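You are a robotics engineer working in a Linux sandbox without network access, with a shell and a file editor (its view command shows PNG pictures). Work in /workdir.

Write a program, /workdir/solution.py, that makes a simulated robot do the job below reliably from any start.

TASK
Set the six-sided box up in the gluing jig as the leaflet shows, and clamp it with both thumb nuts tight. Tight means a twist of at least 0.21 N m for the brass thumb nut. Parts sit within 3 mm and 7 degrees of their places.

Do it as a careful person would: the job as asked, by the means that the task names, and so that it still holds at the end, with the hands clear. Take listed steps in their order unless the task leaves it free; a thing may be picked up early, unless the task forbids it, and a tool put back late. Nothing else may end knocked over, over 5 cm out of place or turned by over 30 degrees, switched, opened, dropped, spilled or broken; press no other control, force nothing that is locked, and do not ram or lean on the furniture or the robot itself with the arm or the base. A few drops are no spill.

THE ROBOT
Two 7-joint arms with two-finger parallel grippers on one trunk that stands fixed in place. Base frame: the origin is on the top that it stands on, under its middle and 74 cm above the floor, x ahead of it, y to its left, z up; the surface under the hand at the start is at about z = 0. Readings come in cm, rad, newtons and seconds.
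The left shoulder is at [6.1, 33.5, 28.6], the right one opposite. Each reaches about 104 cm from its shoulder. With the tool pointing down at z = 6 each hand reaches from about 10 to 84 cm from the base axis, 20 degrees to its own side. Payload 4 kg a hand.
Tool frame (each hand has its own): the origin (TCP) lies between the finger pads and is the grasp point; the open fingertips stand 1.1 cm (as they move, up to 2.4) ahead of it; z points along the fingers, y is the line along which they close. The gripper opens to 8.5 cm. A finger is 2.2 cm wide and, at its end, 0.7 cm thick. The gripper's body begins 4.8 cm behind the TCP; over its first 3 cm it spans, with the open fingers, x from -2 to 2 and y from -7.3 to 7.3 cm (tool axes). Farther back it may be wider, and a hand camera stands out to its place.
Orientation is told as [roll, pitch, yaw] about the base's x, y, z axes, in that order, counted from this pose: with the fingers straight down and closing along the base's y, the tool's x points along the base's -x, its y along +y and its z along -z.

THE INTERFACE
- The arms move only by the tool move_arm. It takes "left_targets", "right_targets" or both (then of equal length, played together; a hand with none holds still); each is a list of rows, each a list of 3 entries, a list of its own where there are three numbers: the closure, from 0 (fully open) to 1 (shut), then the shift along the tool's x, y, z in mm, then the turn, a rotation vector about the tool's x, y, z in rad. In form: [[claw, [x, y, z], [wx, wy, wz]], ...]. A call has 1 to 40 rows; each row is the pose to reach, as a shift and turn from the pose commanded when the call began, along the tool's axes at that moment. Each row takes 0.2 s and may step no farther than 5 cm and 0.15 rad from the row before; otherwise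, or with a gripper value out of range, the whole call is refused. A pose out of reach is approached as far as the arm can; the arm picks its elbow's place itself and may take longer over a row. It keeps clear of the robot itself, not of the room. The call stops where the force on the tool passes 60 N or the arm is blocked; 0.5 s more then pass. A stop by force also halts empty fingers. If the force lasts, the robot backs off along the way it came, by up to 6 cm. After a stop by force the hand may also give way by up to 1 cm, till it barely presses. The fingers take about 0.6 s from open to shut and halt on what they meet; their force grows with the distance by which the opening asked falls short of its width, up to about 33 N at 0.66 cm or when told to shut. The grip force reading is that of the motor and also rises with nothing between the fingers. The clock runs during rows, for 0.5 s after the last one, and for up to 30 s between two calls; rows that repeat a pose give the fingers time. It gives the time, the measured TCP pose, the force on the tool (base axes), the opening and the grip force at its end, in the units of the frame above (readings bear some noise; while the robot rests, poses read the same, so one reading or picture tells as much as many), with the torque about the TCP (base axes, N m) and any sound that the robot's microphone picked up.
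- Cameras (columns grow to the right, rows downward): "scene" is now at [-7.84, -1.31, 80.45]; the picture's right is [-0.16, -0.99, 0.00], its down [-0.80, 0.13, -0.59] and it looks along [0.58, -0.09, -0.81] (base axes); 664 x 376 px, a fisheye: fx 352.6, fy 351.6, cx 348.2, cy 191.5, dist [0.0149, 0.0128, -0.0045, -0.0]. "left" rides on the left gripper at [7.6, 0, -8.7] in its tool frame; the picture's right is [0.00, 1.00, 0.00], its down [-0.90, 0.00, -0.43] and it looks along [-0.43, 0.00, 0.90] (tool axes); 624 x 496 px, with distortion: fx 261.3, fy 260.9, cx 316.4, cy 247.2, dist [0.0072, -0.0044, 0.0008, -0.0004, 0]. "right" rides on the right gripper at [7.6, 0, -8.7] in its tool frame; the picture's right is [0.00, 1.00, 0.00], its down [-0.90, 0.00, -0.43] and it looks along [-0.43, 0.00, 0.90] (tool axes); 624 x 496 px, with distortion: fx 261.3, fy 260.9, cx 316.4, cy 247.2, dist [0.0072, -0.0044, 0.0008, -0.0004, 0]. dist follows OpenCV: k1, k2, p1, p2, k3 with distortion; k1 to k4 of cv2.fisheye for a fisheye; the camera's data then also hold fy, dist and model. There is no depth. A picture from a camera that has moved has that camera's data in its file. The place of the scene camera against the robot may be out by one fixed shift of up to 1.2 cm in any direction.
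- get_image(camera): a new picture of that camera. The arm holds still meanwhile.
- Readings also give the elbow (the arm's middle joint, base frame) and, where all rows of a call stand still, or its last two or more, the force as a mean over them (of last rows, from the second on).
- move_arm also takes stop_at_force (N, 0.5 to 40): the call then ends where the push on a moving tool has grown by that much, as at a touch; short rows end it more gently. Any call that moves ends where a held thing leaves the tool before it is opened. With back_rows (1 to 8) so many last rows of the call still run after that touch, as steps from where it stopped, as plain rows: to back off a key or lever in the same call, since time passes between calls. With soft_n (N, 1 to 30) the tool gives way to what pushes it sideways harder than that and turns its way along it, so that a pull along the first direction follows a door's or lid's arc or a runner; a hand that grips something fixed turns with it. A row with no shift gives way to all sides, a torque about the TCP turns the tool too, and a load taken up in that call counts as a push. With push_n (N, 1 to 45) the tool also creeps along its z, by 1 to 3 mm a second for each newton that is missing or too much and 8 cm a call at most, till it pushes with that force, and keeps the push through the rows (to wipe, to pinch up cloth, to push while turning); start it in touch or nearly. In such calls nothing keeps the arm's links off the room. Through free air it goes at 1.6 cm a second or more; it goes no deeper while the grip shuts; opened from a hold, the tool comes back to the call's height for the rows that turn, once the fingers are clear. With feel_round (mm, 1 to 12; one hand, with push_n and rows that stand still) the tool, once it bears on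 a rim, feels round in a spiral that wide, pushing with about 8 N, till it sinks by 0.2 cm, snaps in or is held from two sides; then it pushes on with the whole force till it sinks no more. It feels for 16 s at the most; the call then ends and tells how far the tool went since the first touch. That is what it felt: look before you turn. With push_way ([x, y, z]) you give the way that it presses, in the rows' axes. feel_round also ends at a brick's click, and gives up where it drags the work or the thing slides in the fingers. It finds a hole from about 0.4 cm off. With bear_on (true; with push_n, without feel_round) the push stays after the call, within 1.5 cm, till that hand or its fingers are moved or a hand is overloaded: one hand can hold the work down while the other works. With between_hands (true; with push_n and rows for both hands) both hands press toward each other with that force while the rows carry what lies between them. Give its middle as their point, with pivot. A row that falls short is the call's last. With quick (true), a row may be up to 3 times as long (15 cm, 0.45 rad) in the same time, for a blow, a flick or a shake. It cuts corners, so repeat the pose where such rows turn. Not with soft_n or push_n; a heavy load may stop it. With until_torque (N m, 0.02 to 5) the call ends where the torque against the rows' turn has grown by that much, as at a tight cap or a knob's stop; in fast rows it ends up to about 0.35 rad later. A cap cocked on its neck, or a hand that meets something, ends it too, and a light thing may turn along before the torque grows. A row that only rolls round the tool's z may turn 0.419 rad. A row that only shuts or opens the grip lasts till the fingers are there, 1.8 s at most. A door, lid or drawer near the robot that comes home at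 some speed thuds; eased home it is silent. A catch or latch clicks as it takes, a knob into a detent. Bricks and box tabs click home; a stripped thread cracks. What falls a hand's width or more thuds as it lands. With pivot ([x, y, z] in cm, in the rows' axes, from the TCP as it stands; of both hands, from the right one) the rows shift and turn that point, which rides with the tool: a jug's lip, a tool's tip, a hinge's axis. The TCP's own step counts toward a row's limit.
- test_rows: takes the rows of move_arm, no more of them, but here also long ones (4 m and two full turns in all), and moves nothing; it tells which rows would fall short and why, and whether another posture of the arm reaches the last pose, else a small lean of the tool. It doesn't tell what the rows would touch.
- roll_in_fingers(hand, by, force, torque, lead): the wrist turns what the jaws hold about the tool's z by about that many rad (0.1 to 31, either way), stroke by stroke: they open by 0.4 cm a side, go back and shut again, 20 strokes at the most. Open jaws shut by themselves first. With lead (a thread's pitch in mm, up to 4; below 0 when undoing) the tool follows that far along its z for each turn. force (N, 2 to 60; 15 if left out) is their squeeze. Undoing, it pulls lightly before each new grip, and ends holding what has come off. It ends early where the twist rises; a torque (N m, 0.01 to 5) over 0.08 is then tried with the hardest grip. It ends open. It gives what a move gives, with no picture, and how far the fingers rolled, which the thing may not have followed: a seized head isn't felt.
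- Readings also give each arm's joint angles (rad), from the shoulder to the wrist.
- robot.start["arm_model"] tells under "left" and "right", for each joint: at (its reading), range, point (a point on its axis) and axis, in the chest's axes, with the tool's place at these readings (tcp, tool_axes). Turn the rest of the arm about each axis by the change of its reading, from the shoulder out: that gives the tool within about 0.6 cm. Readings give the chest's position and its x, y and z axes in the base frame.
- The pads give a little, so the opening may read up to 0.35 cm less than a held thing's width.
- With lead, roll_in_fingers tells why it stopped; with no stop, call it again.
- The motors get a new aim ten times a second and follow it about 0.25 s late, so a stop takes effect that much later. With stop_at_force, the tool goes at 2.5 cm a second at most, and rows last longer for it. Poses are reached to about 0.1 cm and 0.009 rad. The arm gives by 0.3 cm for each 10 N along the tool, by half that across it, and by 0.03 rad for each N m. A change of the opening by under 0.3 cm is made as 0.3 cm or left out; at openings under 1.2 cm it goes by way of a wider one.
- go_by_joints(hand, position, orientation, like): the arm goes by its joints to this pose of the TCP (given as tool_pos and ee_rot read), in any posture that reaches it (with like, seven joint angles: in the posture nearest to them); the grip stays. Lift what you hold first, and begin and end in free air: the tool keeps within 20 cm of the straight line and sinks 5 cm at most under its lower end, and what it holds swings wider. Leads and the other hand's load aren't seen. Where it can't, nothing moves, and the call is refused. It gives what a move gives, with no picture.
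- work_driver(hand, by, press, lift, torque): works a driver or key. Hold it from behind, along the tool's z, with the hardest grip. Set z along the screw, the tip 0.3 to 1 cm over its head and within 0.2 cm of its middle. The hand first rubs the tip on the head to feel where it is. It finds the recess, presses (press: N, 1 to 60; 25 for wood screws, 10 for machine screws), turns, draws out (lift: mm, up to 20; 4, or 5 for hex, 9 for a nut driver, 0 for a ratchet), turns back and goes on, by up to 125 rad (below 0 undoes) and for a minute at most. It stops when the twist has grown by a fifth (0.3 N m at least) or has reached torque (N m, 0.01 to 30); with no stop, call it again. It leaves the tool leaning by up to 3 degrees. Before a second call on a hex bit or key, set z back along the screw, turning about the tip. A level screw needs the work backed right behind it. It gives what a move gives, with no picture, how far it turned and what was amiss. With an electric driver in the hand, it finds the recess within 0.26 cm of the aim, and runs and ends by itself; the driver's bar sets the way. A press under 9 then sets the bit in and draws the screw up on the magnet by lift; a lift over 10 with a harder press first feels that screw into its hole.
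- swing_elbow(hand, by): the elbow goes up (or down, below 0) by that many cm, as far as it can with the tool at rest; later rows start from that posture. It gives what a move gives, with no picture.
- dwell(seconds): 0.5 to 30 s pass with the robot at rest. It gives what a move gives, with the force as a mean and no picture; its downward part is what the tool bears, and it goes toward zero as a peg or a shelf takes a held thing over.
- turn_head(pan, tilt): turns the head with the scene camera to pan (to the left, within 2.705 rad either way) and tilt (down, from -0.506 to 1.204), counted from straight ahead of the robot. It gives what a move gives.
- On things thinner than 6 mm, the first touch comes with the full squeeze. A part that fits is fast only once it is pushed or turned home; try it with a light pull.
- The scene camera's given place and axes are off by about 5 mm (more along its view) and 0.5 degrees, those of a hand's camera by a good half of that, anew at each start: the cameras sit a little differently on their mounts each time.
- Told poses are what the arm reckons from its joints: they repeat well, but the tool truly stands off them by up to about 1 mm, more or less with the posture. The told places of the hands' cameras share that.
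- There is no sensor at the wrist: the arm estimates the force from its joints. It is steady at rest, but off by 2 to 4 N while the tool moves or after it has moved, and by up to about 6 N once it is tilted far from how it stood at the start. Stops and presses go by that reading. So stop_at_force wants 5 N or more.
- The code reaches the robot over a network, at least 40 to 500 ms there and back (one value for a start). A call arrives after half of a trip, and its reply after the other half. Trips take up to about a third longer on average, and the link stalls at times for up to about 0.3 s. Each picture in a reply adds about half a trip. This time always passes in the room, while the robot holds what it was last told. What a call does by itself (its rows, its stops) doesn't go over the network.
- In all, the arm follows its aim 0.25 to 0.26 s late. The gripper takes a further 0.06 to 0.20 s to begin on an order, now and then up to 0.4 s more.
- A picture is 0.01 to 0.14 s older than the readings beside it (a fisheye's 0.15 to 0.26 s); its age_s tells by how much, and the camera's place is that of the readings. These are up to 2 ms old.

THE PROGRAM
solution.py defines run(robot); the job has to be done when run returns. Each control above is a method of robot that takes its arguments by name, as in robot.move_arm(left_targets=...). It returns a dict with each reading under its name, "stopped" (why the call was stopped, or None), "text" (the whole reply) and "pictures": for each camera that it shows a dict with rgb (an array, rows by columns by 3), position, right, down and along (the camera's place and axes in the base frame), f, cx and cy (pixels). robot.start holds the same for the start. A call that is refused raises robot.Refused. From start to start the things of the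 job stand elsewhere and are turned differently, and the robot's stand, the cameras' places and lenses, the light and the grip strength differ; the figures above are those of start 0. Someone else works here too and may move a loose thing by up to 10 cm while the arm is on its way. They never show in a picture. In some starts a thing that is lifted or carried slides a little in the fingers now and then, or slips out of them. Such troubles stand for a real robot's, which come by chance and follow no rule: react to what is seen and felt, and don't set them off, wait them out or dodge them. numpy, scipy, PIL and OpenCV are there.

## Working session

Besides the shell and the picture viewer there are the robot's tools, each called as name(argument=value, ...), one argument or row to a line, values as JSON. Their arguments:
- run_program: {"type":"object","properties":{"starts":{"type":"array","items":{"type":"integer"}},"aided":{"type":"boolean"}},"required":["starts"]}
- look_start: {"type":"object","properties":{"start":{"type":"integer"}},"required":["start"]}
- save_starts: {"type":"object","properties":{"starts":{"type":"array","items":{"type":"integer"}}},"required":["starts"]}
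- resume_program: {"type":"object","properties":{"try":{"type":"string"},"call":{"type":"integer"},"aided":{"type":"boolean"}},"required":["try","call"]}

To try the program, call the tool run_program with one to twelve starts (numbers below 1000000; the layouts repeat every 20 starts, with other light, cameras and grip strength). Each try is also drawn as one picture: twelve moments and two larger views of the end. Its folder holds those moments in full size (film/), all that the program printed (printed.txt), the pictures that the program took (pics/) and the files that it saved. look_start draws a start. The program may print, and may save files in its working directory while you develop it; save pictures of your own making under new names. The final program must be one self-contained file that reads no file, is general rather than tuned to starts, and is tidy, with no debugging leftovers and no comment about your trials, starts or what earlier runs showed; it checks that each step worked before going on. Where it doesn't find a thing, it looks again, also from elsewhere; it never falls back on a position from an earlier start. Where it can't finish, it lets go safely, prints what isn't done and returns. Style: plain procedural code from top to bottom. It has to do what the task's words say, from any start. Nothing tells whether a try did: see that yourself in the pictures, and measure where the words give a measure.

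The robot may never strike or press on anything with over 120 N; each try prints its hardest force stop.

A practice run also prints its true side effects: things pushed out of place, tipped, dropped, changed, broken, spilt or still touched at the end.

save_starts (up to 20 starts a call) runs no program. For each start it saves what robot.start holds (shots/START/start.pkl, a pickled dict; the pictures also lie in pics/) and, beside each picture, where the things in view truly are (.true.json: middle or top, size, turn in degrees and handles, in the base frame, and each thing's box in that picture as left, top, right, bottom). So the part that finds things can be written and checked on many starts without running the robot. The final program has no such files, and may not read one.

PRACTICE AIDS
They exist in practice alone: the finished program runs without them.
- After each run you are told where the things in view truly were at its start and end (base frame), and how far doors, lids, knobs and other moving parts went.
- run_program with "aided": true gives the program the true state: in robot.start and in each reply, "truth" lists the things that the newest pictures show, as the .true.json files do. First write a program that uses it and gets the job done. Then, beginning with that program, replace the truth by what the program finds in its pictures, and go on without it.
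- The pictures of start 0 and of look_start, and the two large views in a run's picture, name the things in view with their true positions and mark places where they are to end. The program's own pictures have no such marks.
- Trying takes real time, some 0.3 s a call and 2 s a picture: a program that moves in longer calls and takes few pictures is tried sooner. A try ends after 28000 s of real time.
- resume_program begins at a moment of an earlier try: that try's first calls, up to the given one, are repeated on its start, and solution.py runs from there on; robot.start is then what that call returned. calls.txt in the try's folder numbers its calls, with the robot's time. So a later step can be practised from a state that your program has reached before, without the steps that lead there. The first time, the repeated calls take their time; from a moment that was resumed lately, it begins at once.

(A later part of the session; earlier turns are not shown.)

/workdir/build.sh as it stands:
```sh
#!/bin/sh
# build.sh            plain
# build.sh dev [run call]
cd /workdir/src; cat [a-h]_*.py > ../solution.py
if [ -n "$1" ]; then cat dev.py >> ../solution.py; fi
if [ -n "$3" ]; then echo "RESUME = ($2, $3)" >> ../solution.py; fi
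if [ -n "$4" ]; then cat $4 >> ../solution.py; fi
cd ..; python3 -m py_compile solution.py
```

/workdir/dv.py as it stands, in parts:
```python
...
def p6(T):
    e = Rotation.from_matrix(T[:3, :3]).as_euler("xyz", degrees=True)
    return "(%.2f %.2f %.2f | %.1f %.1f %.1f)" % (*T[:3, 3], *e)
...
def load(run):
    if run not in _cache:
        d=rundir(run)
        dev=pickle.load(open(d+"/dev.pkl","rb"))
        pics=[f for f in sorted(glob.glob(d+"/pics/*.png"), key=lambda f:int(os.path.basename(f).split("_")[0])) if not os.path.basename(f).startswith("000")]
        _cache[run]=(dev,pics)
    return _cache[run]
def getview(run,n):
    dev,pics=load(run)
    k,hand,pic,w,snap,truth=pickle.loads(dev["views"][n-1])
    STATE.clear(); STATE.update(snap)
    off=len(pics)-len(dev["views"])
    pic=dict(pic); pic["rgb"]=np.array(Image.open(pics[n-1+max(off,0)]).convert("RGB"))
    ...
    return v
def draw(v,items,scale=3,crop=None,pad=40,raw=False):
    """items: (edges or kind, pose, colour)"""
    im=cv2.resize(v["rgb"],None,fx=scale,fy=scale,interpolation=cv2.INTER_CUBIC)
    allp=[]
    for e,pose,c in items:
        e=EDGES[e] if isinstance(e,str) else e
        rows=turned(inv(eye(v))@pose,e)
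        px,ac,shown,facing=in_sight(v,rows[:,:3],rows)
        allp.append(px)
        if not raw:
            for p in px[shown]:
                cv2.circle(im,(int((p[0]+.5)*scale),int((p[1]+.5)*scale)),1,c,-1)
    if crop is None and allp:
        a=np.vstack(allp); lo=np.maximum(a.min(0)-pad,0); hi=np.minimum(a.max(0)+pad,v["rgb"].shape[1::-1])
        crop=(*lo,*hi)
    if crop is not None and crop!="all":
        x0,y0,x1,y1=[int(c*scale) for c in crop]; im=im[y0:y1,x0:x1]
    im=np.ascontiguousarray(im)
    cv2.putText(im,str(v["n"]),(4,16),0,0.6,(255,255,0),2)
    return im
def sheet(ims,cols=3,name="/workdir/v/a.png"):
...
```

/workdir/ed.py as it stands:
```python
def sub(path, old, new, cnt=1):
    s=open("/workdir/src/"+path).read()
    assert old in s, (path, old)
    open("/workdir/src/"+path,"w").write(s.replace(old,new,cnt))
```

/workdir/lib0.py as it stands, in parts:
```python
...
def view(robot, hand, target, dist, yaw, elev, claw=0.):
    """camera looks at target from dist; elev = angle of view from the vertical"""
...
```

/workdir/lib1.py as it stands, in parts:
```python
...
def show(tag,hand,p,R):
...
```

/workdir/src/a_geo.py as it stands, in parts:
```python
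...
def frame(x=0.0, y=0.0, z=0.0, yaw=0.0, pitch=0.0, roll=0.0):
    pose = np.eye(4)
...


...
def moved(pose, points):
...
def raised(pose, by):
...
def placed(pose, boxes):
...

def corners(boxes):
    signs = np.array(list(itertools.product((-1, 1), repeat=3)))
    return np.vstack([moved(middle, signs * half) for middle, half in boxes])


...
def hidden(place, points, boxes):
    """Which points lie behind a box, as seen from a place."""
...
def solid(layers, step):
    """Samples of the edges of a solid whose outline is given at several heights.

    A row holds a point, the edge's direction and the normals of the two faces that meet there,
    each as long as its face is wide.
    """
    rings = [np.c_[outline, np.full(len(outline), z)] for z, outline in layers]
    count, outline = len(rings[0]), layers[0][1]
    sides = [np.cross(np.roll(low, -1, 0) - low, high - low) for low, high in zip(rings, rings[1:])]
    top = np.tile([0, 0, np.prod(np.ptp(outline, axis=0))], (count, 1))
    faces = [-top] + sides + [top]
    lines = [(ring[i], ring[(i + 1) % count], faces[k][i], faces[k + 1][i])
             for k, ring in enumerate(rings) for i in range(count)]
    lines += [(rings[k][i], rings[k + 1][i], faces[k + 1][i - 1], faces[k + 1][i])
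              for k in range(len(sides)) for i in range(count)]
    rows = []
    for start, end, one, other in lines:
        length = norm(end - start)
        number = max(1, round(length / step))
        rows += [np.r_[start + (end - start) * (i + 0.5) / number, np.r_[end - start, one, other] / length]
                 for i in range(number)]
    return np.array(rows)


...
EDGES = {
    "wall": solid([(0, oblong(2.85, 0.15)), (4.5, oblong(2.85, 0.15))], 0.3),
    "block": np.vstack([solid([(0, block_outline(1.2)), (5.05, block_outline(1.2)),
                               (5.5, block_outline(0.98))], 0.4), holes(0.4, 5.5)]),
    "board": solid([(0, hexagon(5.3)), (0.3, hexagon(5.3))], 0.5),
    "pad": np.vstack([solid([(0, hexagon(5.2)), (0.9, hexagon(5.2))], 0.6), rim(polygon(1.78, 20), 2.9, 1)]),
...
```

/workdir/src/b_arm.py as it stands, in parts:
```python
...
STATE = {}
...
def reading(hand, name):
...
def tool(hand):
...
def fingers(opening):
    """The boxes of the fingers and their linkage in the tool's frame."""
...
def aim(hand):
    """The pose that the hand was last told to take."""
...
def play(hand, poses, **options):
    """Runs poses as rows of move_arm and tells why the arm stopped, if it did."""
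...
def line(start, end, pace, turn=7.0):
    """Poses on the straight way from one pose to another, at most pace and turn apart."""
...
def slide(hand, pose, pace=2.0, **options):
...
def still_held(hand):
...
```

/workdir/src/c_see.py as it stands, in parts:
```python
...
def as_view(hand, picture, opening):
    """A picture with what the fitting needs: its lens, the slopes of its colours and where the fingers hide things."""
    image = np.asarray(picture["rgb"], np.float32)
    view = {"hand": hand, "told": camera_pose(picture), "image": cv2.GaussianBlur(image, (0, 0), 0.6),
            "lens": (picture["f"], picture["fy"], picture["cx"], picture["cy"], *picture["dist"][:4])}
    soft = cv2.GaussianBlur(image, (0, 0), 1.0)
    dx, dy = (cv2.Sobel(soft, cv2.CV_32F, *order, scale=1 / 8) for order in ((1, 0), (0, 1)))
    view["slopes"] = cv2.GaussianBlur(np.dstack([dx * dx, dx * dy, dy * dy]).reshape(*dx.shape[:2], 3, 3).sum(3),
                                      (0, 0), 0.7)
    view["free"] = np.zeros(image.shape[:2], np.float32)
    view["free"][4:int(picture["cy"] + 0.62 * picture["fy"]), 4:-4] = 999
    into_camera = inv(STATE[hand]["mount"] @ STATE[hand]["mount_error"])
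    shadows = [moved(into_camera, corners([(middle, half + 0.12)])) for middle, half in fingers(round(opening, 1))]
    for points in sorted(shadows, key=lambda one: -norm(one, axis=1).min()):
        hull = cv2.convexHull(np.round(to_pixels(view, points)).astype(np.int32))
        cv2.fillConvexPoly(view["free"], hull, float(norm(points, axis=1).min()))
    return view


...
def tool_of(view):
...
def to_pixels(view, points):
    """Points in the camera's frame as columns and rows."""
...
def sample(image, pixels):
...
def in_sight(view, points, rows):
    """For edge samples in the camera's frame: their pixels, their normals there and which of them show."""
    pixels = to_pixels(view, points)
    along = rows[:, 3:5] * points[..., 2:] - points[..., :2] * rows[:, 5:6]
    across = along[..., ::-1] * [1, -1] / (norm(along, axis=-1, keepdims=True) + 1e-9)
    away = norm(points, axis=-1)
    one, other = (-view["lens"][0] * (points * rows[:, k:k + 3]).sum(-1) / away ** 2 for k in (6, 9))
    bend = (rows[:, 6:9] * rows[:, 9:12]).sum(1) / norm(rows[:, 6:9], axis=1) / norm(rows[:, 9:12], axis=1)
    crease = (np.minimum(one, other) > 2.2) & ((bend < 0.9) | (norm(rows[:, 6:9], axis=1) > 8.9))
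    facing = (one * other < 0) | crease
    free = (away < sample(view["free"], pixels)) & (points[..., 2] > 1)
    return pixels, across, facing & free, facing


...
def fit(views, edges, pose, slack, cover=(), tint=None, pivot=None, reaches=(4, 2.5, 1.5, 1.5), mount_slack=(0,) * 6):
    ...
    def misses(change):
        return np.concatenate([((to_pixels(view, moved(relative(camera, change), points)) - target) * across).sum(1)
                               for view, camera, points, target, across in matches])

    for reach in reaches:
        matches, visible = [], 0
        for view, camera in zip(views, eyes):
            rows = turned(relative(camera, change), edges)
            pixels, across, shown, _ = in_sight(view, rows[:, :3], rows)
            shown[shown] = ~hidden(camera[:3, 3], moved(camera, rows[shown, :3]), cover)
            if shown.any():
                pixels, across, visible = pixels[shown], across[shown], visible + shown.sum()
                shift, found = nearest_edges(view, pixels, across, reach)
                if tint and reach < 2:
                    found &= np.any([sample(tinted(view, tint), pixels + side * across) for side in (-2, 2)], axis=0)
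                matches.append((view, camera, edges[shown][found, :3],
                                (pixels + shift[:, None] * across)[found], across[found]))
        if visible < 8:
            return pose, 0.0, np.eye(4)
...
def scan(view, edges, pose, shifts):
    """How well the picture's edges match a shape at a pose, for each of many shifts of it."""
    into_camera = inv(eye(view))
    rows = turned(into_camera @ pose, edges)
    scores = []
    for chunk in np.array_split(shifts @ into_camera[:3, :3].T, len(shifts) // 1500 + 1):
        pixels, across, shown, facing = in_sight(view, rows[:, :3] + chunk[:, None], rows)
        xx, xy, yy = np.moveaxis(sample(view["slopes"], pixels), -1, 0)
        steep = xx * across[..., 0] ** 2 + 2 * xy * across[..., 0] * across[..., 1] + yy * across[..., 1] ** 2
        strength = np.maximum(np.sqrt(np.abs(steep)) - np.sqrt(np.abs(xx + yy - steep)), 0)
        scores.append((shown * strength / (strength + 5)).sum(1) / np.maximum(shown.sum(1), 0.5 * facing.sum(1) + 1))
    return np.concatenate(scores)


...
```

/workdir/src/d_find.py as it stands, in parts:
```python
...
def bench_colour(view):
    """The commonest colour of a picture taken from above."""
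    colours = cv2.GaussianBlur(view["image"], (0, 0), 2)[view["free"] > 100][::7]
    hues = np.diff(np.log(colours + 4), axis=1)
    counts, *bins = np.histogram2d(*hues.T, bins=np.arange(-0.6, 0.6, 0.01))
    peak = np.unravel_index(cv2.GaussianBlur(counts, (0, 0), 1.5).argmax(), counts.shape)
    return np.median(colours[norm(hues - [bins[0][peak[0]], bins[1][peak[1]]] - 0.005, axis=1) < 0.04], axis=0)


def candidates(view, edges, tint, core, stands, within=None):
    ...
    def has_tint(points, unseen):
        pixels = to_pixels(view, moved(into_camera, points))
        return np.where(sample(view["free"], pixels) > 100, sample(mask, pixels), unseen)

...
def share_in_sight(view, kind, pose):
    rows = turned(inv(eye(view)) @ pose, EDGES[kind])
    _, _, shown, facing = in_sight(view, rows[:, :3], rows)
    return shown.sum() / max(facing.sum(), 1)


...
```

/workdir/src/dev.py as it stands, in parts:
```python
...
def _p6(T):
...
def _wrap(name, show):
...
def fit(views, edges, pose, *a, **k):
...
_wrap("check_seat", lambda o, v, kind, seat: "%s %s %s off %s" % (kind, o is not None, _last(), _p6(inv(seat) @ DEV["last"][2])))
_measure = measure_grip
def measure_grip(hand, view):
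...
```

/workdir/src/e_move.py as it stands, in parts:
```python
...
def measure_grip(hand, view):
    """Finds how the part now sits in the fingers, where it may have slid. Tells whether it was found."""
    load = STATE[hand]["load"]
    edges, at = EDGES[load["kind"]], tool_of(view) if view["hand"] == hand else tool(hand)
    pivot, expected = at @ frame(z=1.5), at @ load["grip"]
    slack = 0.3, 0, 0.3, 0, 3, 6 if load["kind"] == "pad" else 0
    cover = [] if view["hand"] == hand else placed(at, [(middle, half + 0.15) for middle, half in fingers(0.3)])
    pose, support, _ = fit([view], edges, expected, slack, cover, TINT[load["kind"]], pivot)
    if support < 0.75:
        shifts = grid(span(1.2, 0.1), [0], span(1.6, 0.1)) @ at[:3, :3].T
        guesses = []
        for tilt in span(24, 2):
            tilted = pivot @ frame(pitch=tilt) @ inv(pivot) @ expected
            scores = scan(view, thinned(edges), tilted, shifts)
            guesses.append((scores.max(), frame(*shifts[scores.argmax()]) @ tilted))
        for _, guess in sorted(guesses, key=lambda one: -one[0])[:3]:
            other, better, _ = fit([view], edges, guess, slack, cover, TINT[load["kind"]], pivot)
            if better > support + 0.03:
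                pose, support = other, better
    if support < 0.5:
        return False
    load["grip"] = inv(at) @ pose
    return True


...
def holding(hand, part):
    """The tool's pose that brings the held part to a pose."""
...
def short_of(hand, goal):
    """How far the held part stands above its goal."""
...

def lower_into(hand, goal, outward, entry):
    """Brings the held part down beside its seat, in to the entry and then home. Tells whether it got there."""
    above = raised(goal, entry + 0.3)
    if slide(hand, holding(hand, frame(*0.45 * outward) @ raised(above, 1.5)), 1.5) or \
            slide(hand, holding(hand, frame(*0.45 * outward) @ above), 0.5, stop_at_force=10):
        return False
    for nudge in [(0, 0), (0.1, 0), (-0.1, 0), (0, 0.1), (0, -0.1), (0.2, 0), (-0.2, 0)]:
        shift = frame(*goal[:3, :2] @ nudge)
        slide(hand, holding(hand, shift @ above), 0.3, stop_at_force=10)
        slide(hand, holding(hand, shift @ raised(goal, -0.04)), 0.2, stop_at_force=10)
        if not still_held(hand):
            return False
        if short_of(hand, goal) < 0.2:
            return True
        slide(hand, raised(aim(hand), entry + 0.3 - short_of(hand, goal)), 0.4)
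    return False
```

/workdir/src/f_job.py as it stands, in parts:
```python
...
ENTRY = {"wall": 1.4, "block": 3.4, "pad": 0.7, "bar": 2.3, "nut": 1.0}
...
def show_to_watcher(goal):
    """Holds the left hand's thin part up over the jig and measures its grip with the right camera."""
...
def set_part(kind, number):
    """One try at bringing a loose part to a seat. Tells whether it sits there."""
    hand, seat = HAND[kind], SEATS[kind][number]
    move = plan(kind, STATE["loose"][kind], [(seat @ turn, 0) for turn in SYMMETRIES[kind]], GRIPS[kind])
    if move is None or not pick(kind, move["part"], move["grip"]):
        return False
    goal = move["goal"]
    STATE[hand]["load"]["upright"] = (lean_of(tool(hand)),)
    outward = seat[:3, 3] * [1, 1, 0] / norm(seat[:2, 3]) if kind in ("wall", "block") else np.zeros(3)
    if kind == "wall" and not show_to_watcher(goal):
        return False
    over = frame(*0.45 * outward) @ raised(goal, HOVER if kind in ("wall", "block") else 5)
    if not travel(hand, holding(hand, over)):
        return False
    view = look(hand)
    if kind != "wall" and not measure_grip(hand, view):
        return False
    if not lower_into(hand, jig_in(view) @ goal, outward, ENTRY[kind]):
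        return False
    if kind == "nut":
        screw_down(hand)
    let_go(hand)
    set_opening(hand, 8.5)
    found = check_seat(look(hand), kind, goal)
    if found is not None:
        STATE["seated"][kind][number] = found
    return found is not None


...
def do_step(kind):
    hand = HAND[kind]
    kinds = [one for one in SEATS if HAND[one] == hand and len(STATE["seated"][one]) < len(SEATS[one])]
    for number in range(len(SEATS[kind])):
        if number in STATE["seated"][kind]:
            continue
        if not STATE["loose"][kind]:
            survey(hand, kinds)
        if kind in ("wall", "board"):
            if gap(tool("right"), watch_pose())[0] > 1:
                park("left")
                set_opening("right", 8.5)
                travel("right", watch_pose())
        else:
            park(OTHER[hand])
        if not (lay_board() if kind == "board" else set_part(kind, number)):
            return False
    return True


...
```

```bash
cd /workdir && grep TRY runs/008*/printed.txt
```

```text
TRY 0 0 (-0.00 0.02 1.58 | 0.1 -0.2 0.0)[2.3, 1.8, 2.5] -> (0.05 0.03 0.43 | 0.1 -0.2 0.0)[1.3, -1.5, 0.7] 
TRY 0.05 0 (0.12 0.02 1.57 | 0.1 -0.2 0.0)[2.0, 0.5, 0.2] -> (0.10 0.04 0.53 | 0.1 -0.2 0.0)[0.7, 1.2, -0.2] 
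TRY 0 0.05 (0.05 0.04 1.59 | 0.1 -0.2 0.0)[2.2, -0.4, 0.4] -> (0.08 0.06 0.50 | 0.1 -0.2 0.0)[3.4, 0.5, 1.0] 
TRY 0 -0.05 (0.05 0.03 1.56 | 0.1 -0.2 0.0)[3.2, -0.5, 3.4] -> (0.06 -0.01 0.53 | 0.1 -0.2 0.0)[2.2, 1.5, -0.6] 
TRY -0.05 0 (-0.02 0.05 1.63 | 0.1 -0.2 0.0)[1.3, -0.7, 0.9] -> (-0.02 0.03 1.36 | 0.1 -0.2 0.0)[-0.3, 0.7, 0.4] STOP
TRY 0.1 0 (0.10 0.04 1.59 | 0.1 -0.2 0.0)[1.4, 0.3, -1.1] -> (0.15 0.00 1.34 | 0.1 -0.5 0.0)[1.7, -0.9, 0.4] STOP
TRY 0 0.1 (0.01 0.11 1.55 | 0.1 -0.1 0.0)[2.0, -0.2, 2.1] -> (0.02 0.15 1.30 | 0.1 -0.1 0.0)[2.3, 0.4, 2.0] STOP
TRY 0 -0.1 (0.04 -0.05 1.62 | 0.1 -0.1 0.0)[0.6, -0.8, 2.2] -> (0.02 -0.03 1.29 | 0.1 -0.1 0.0)[1.3, -0.6, 2.3] STOP
TRY -0.1 0 (-0.12 -0.01 1.62 | 0.1 -0.1 0.0)[3.1, 0.5, 1.5] -> (-0.13 0.00 1.36 | 0.0 -0.1 0.0)[1.8, 0.5, 0.8] STOP
TRY 0.15 0 (0.17 0.07 1.53 | 0.1 -0.1 0.0)[2.2, 0.1, 0.9] -> (0.14 0.06 1.32 | 0.1 -0.1 0.0)[1.8, 0.9, 3.8] STOP
TRY 0 0.15 (0.02 0.21 1.60 | 0.1 -0.1 0.0)[1.4, 0.9, 2.5] -> (0.03 0.21 1.35 | 0.1 -0.1 0.0)[-0.4, 0.0, 2.3] STOP
TRY 0 -0.15 (0.02 -0.07 1.57 | 0.1 -0.1 0.0)[2.8, -0.8, -0.1] -> (0.03 -0.04 0.50 | 0.3 -0.2 0.0)[-2.1, 0.2, 3.1] 
TRY -0.15 0 (-0.18 0.03 1.54 | 0.0 -0.0 0.0)[3.1, 1.0, 0.5] -> (-0.15 0.01 1.34 | 0.0 -0.0 0.0)[2.2, 2.8, 2.0] STOP
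TRY 0.2 0 (0.22 0.02 1.55 | 0.1 -0.0 0.0)[1.2, 0.1, 0.4] -> (0.20 0.01 1.35 | 0.1 -0.1 0.0)[2.3, -0.3, 1.8] STOP
TRY -0.2 0 (-0.21 0.03 1.57 | 0.0 -0.0 0.0)[2.0, 0.0, 0.9] -> (-0.24 0.00 1.33 | 0.0 -0.0 0.0)[1.9, 0.1, 1.4] STOP
TRY 0 0 (0.04 0.05 1.59 | 0.1 -0.0 0.0)[1.9, -0.2, 0.0] -> (0.02 0.05 1.28 | 0.1 -0.0 0.0)[1.8, -1.2, -0.6] STOP
```

```bash
cd /workdir && python3 - <<'EOF'
import sys,re; sys.path.insert(0,"/workdir")
from ed import sub
sub("a_geo.py","        number = max(1, round(length / step))\n","        number = max(2 if start[2] == end[2] and count < 9 else 1, round(length / step))\n")
sub("a_geo.py",'''def corners(boxes):''','''def swollen(boxes, by):
    return [(middle, half + by) for middle, half in boxes]


def corners(boxes):''')
sub("c_see.py",'''    view["free"] = np.zeros(image.shape[:2], np.float32)
    view["free"][4:int(picture["cy"] + 0.62 * picture["fy"]), 4:-4] = 999
    into_camera = inv(STATE[hand]["mount"] @ STATE[hand]["mount_error"])
    shadows = [moved(into_camera, corners([(middle, half + 0.12)])) for middle, half in fingers(round(opening, 1))]
    for points in sorted(shadows, key=lambda one: -norm(one, axis=1).min()):
        hull = cv2.convexHull(np.round(to_pixels(view, points)).astype(np.int32))
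        cv2.fillConvexPoly(view["free"], hull, float(norm(points, axis=1).min()))
    return view
''','''    view["field"] = np.zeros(image.shape[:2], np.uint8)
    view["field"][4:int(picture["cy"] + 0.62 * picture["fy"]), 4:-4] = 1
    into_camera = inv(STATE[hand]["mount"] @ STATE[hand]["mount_error"])
    view["fingers"], view["free"] = placed(into_camera, swollen(fingers(round(opening, 1)), 0.1)), view["field"].copy()
    for one in view["fingers"]:
        hull = cv2.convexHull(np.round(to_pixels(view, corners([one]))).astype(np.int32))
        cv2.fillConvexPoly(view["free"], hull, 0)
    return view
''')
sub("c_see.py",'''    """For edge samples in the camera's frame: their pixels, their normals there and which of them show."""''','''    """For edge samples in the camera's frame: their pixels, their normals there and which of them face the camera."""''')
sub("c_see.py",'''    facing = (one * other < 0) | crease
    free = (away < sample(view["free"], pixels)) & (points[..., 2] > 1)
    return pixels, across, facing & free, facing
''','''    return pixels, across, ((one * other < 0) | crease) & (points[..., 2] > 1)
''')
sub("c_see.py",'''            pixels, across, shown, _ = in_sight(view, rows[:, :3], rows)
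            shown[shown] = ~hidden(camera[:3, 3], moved(camera, rows[shown, :3]), cover)
''','''            pixels, across, shown = in_sight(view, rows[:, :3], rows)
            shown &= sample(view["field"], pixels) > 0
            shown[shown] = ~hidden(np.zeros(3), rows[shown, :3], view["fingers"] + placed(inv(camera), cover))
''')
sub("c_see.py",'''        pixels, across, shown, facing = in_sight(view, rows[:, :3] + chunk[:, None], rows)
''','''        pixels, across, facing = in_sight(view, rows[:, :3] + chunk[:, None], rows)
        shown = facing & (sample(view["free"], pixels) > 0)
''')
sub("d_find.py",'[view["free"] > 100][::7]','[view["free"] > 0][::7]')
sub("d_find.py",'sample(view["free"], pixels) > 100','sample(view["free"], pixels) > 0')
sub("d_find.py",'''    _, _, shown, facing = in_sight(view, rows[:, :3], rows)
    return shown.sum() / max(facing.sum(), 1)''','''    pixels, _, facing = in_sight(view, rows[:, :3], rows)
    return sample(view["free"], pixels)[facing].sum() / max(facing.sum(), 1)''')
s=open("/workdir/src/e_move.py").read()
s=s[:s.index("def lower_into")]+'''def feel_for_seat(hand, goal, breadth):
    """Presses the held part lightly on the rim that stopped it and rubs it round till it sinks. Tells whether it did."""
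    level, pressed = tool(hand)[2, 3], raised(aim(hand), -0.2)
    slide(hand, pressed, 0.1)
    level = min(level, tool(hand)[2, 3] + 0.04)
    for half_turn in range(8):
        turns = np.linspace(half_turn, half_turn + 1, 5 + half_turn)[1:] - 0.5
        reach = 0.06 + 0.04 * turns
        offsets = np.c_[reach * np.sin(np.pi * turns), breadth * reach * np.cos(np.pi * turns)] @ goal[:2, :2].T
        if play(hand, [frame(*offset) @ pressed for offset in offsets]):
            return False
        if tool(hand)[2, 3] < level - 0.13:
            slide(hand, frame(*(tool(hand) - aim(hand))[:2, 3]) @ aim(hand))
            return True
    slide(hand, raised(pressed, 0.2))
    return False


def lower_into(hand, goal, outward, entry, breadth):
    """Brings the held part down beside its seat, in to the entry and then home. Tells whether it got there."""
    above = holding(hand, raised(goal, entry + 0.3))
    beside = frame(*0.45 * outward) @ above
    if slide(hand, raised(beside, 1.2), 1.0, stop_at_force=10) or \\
            play(hand, line(aim(hand), beside, 0.4) + line(beside, above, 0.15), stop_at_force=10):
        return False
    for _ in range(4):
        here, depth = aim(hand), aim(hand)[2, 3] - holding(hand, goal)[2, 3] + 0.12
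        first = raised(here, -min(depth, 0.55))
        play(hand, line(here, first, 0.08) + line(first, raised(here, -depth), 0.16), stop_at_force=7)
        if not still_held(hand):
            return False
        if short_of(hand, goal) < 0.22:
            return True
        if not feel_for_seat(hand, goal, breadth):
            return False
    return False
'''
open("/workdir/src/e_move.py","w").write(s)
sub("e_move.py",'[(middle, half + 0.15) for middle, half in fingers(0.3)]','swollen(fingers(0.3), 0.15)')
sub("e_move.py",'''    slack = 0.3, 0, 0.3, 0, 3, 6''','''    slack = 0.3, 0, 0.05 if load["width"] < 1 and view["hand"] == hand else 0.3, 0, 3, 6''')
sub("f_job.py",'''    if kind == "wall" and not show_to_watcher(goal):
        return False
''','')
sub("f_job.py",'''    if kind != "wall" and not measure_grip(hand, view):''','''    if not measure_grip(hand, view):''')
sub("f_job.py","outward, ENTRY[kind]):",'outward, ENTRY[kind], 0.3 if kind == "wall" else 1):')
sub("f_job.py",'''        if kind in ("wall", "board"):''','''        if kind == "board":''')
sub("dev.py",'''_measure = measure_grip''','''_wrap("feel_for_seat", lambda o, h, goal, *a: "%s off %s force %s" % (o, _p6(inv(goal) @ tool(h) @ STATE[h]["load"]["grip"]), reading(h, "force")))
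_measure = measure_grip''')
EOF
sed -i 's/px,ac,shown,facing=in_sight(v,rows\[:,:3\],rows)/px,ac,shown=in_sight(v,rows[:,:3],rows); shown\&=~hidden(np.zeros(3),rows[:,:3],v["fingers"])/' dv.py
cat > x.py <<'EOF'
from dv import *
v=getview(6,18)
L=STATE["left"]["load"]; L["grip"]=L["grip"] @ frame(0.13, 0, 0, pitch=-0.3); g=L["grip"]
print(measure_grip("left",v),p6(inv(g)@L["grip"]))
pose=tool_of(v)@L["grip"]
print(fit([v],EDGES["wall"],pose,(.3,0,.05,0,3,0),[],"card",tool_of(v))[1],fit([v],EDGES["wall"],pose,(.3,0,.05,0,3,0),[],None,tool_of(v))[1])
ims=[draw(v,[("wall",pose,G)],6,pad=20),draw(v,[("wall",pose,G)],6,pad=20,raw=True)]
v=getview(8,1); L=STATE["left"]["load"]; g=L["grip"]
print(measure_grip("left",v),p6(inv(g)@L["grip"]))
pose=tool_of(v)@L["grip"]
ims+=[draw(v,[("wall",pose,G)],6,pad=20)]
sheet(ims,3)
EOF
python3 x.py
```

```text
True (-0.06 -0.00 0.58 | 0.0 -12.2 0.0)
0.6346153846153846 0.6346153846153846
True (0.02 0.00 1.15 | 0.0 -18.2 -0.0)
```

View /workdir/v/a.png

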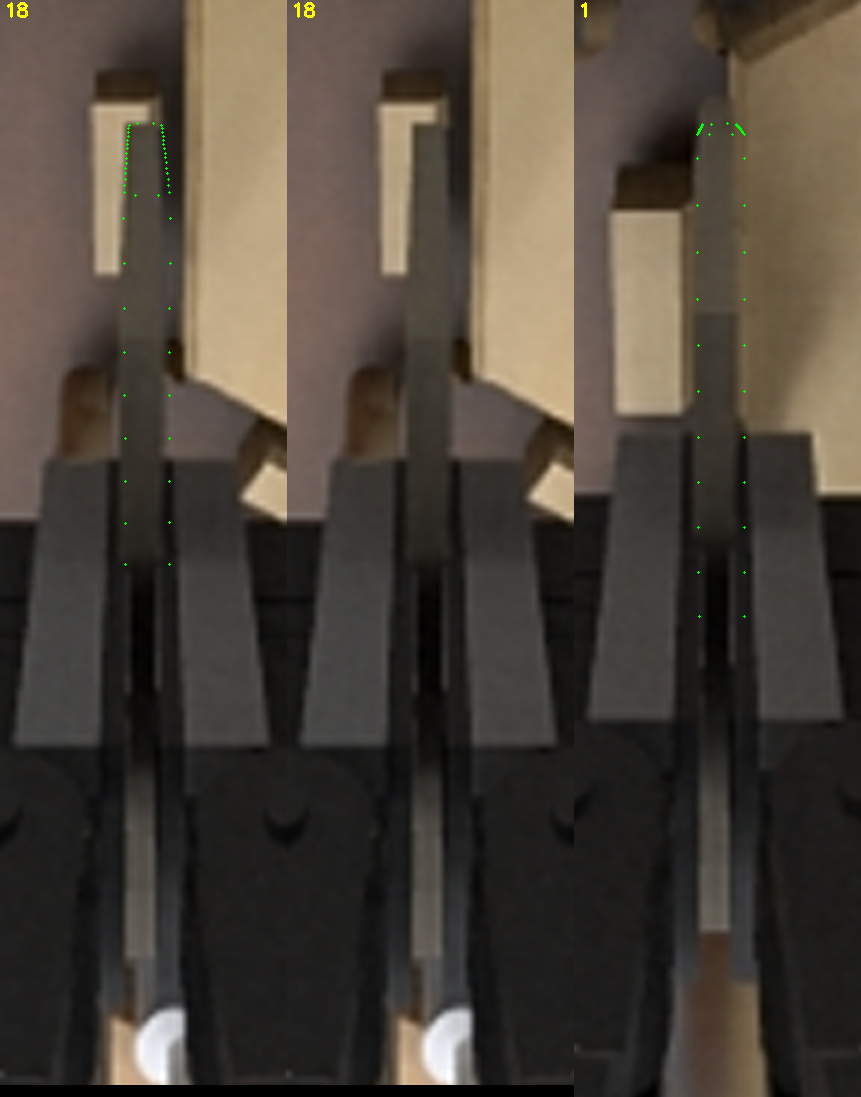

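```bash
cd /workdir && python3 - <<'EOF'
import sys,re; sys.path.insert(0,"/workdir")
from ed import sub
sub("e_move.py",'''    slack = 0.3, 0, 0.05 if load["width"] < 1 and view["hand"] == hand else 0.3, 0, 3, 6 if load["kind"] == "pad" else 0
''','''    edge_on = load["width"] < 1 and view["hand"] == hand
    slack = 0.3, 0.05 if view["hand"] == hand else 0, 0.3, 0, 3, 6 if load["kind"] == "pad" else 0
    if edge_on:
        slack = 0.1, 0.05, 0.03, 0, 0.3, 0
''')
sub("e_move.py","    if support < 0.75:\n","    if support < 0.75 and not edge_on:\n")
EOF
cat > x.py <<'EOF'
from dv import *
v=getview(6,18)
L=STATE["left"]["load"]; L["grip"]=L["grip"] @ frame(0.13, 0, 0, pitch=-0.3); g=L["grip"]
print(measure_grip("left",v),p6(inv(g)@L["grip"]))
v=getview(8,1); L=STATE["left"]["load"]; g=L["grip"]
print(measure_grip("left",v),p6(inv(g)@L["grip"]))
EOF
python3 x.py; python3 - <<'EOF'
import pickle
d=pickle.load(open("/workdir/runs/006_start0/dev.pkl","rb")); print(list(d["marks"]))
EOF
grep MARK runs/006*/printed.txt
```

```text
True (0.00 -0.04 0.00 | -0.0 0.2 -0.0)
True (0.01 -0.04 0.00 | 0.0 0.1 0.0)
[37, 48]
[37 102s] MARK do_step wall
[48 130s] MARK set_part wall 0
```

```bash
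cd /workdir && ./build.sh dev 6 48
```

```text
(no output)
```

resume_program(
  try="006_start0",
  call=48,
)

```text
start 0: the program ran to its end; ended at 815 s after 333 calls; force stops 0; side effects: none; picture: runs/009_start0/film.png
truly, at the start (base frame, cm): small wall board middle [31.0, 13.5, 2.9], turned -90.0 degrees; small wall board middle [34.6, 13.5, 2.9], turned -90.0 degrees; small wall board middle [38.2, 13.5, 2.9], turned -90.0 degrees; small wall board middle [41.8, 13.5, 2.9], turned -90.0 degrees; small wall board middle [45.4, 13.5, 2.9], turned -90.0 degrees; small wall board middle [49.0, 13.5, 2.9], turned -90.0 degrees; red corner block middle [19.4, -4.8, 2.8], turned -33.0 degrees; red corner block middle [37.1, -46.7, 2.8], turned 114.0 degrees; red corner block middle [29.2, -27.5, 2.8], turned 129.0 degrees; red corner block middle [25.4, -1.6, 2.8], turned -174.0 degrees; red corner block middle [25.5, -44.2, 2.8], turned 141.0 degrees; red corner block middle [23.4, -19.6, 2.8], turned -117.0 degrees; six-sided bottom board middle [33.0, 27.5, 5.9], turned -180.0 degrees; pressing pad middle [49.7, 29.4, 1.5], turned 166.0 degrees; green clamp bar middle [56.5, -42.5, 0.7], turned -54.0 degrees; brass thumb nut middle [40.6, -30.7, 0.9], turned 72.0 degrees
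truly, at the end (base frame, cm): small wall board middle [32.5, -3.4, 3.5], turned -120.0 degrees; small wall board middle [37.0, -11.2, 3.5], turned 0.0 degrees; small wall board middle [41.5, -8.5, 3.5], turned -121.0 degrees; small wall board middle [32.5, -8.6, 3.5], turned -61.0 degrees; red corner block middle [43.9, -6.0, 4.0], turned 0.0 degrees; red corner block middle [33.5, 0.0, 4.0], turned 121.0 degrees; red corner block middle [30.1, -6.0, 4.0], turned -180.0 degrees; red corner block middle [40.4, 0.0, 4.0], turned 60.0 degrees; red corner block middle [33.5, -12.0, 4.0], turned -119.0 degrees; red corner block middle [40.5, -12.0, 4.0], turned -60.0 degrees; six-sided bottom board middle [37.0, -6.0, 5.9], turned 29.0 degrees; pressing pad middle [42.9, 29.5, 1.5], turned 164.0 degrees; green clamp bar middle [56.5, -42.5, 0.7], turned -54.0 degrees; brass thumb nut middle [40.6, -30.7, 0.9], turned 72.0 degrees; brass thumb nut middle [39.7, -22.7, 0.9], turned -175.0 degrees; grey floor board middle [51.5, 45.0, 6.1], turned 0.0 degrees
muc 
[311 673s] feel_for_seat True off (0.18 0.05 3.05 | -0.0 -0.0 0.2) force [0.6, 2.6, -1.0]
[312 679s] lower_into True off (0.31 -0.02 -0.08 | -0.1 -0.4 0.3) force [-1.1, -0.5, -1.5]
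[316 683s] check_seat block True pic 39 support 0.86 at (-3.64 -6.47 1.25 | 0.9 -0.4 -120.4) off (0.02 0.08 0.05 | 0.9 -0.4 -0.4)
[316 683s] MARK set_part block 5
[316 683s] plan block cost 3.3 part (-13.74 -13.95 -0.01 | -0.1 0.1 -114.6) grip (-0.96 0.00 5.91 | 0.0 -20.0 0.0)
[318 687s] go_by_joints right (-13.35 -13.09 12.90 | -179.8 19.9 65.7) [0.7, 0.9, -2.2] 8.51  
[319 687s] look_again block pic 40 support 0.68 at (-13.86 -14.05 -0.03 | -0.1 0.0 -117.6) moved 0.16 3.0
[325 698s] pick block True width 2.59
[327 702s] measure_grip True pic 41 support 0.80 change in part frame (0.28 -0.02 -0.11 | 0.0 -0.6 -0.0)
[327 702s] jig_in pic 41 support 0.88 at (0.02 0.04 0.00 | 0.0 0.0 0.1)
[330 708s] move_arm right (3.17 -5.30 10.49 | -179.9 19.4 120.3) [0.8, 1.5, 1.3] 2.59 stopped in row 10 (right hand): the force on the tool changed by as mu 
[337 720s] feel_for_seat True off (0.24 0.04 3.05 | -0.1 0.1 0.1) force [1.0, 3.0, -1.4]
[338 726s] lower_into True off (0.33 -0.00 -0.09 | -0.2 -0.2 0.1) force [-0.1, -1.5, 0.3]
[342 730s] check_seat block True pic 42 support 0.64 at (3.65 -6.37 1.32 | -0.3 -0.1 -59.8) off (-0.06 -0.02 0.12 | -0.3 -0.1 0.2)
[342 730s] MARK do_step board
[345 741s] go_by_joints right (-0.09 -18.67 23.30 | -179.9 29.9 -89.9) [3.0, 0.3, -1.3] 8.51  
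[345 741s] MARK lay_board
[345 741s] plan board cost 0.1 part (-4.20 33.55 5.90 | 89.9 -0.0 90.0) grip (0.00 5.94 0.15 | -90.0 0.0 0.0)
[347 745s] look_again board pic 43 support 0.98 at (-4.16 33.56 5.90 | 89.8 -0.0 89.9) moved 0.04 0.1
[353 756s] pick board True width 0.29
[355 761s] measure_grip True pic 44 support 0.91 change in part frame (-0.07 0.10 0.00 | 0.0 0.0 -0.0)
[357 767s] go_by_joints left (1.38 0.94 20.59 | 141.9 0.3 -60.1) [3.9, 0.0, -1.3] 0.29  
[371 791s] check_seat board True pic 49 support 1.00 at (0.01 -0.01 5.75 | 0.2 -0.0 -0.5) off (0.01 -0.01 0.05 | 0.2 -0.0 -0.5)
[371 791s] MARK do_step pad
[372 796s] MARK set_part pad 0
[372 796s] plan pad cost 0.0 part (12.66 35.48 -0.03 | -0.2 -0.1 16.0) grip (0.00 0.00 3.52 | 0.0 0.0 150.0)
[374 804s] go_by_joints left (12.66 35.50 10.56 | 179.9 -0.1 -13.9) [-1.0, 0.8, -0.2] 8.51  
[375 804s] look_again pad pic 50 support 0.94 at (12.63 35.49 -0.03 | -0.2 -0.1 16.0) moved 0.04 0.1
[381 815s] pick pad False width 4.96
Not done: pad
[381 815s] cpu 53
```

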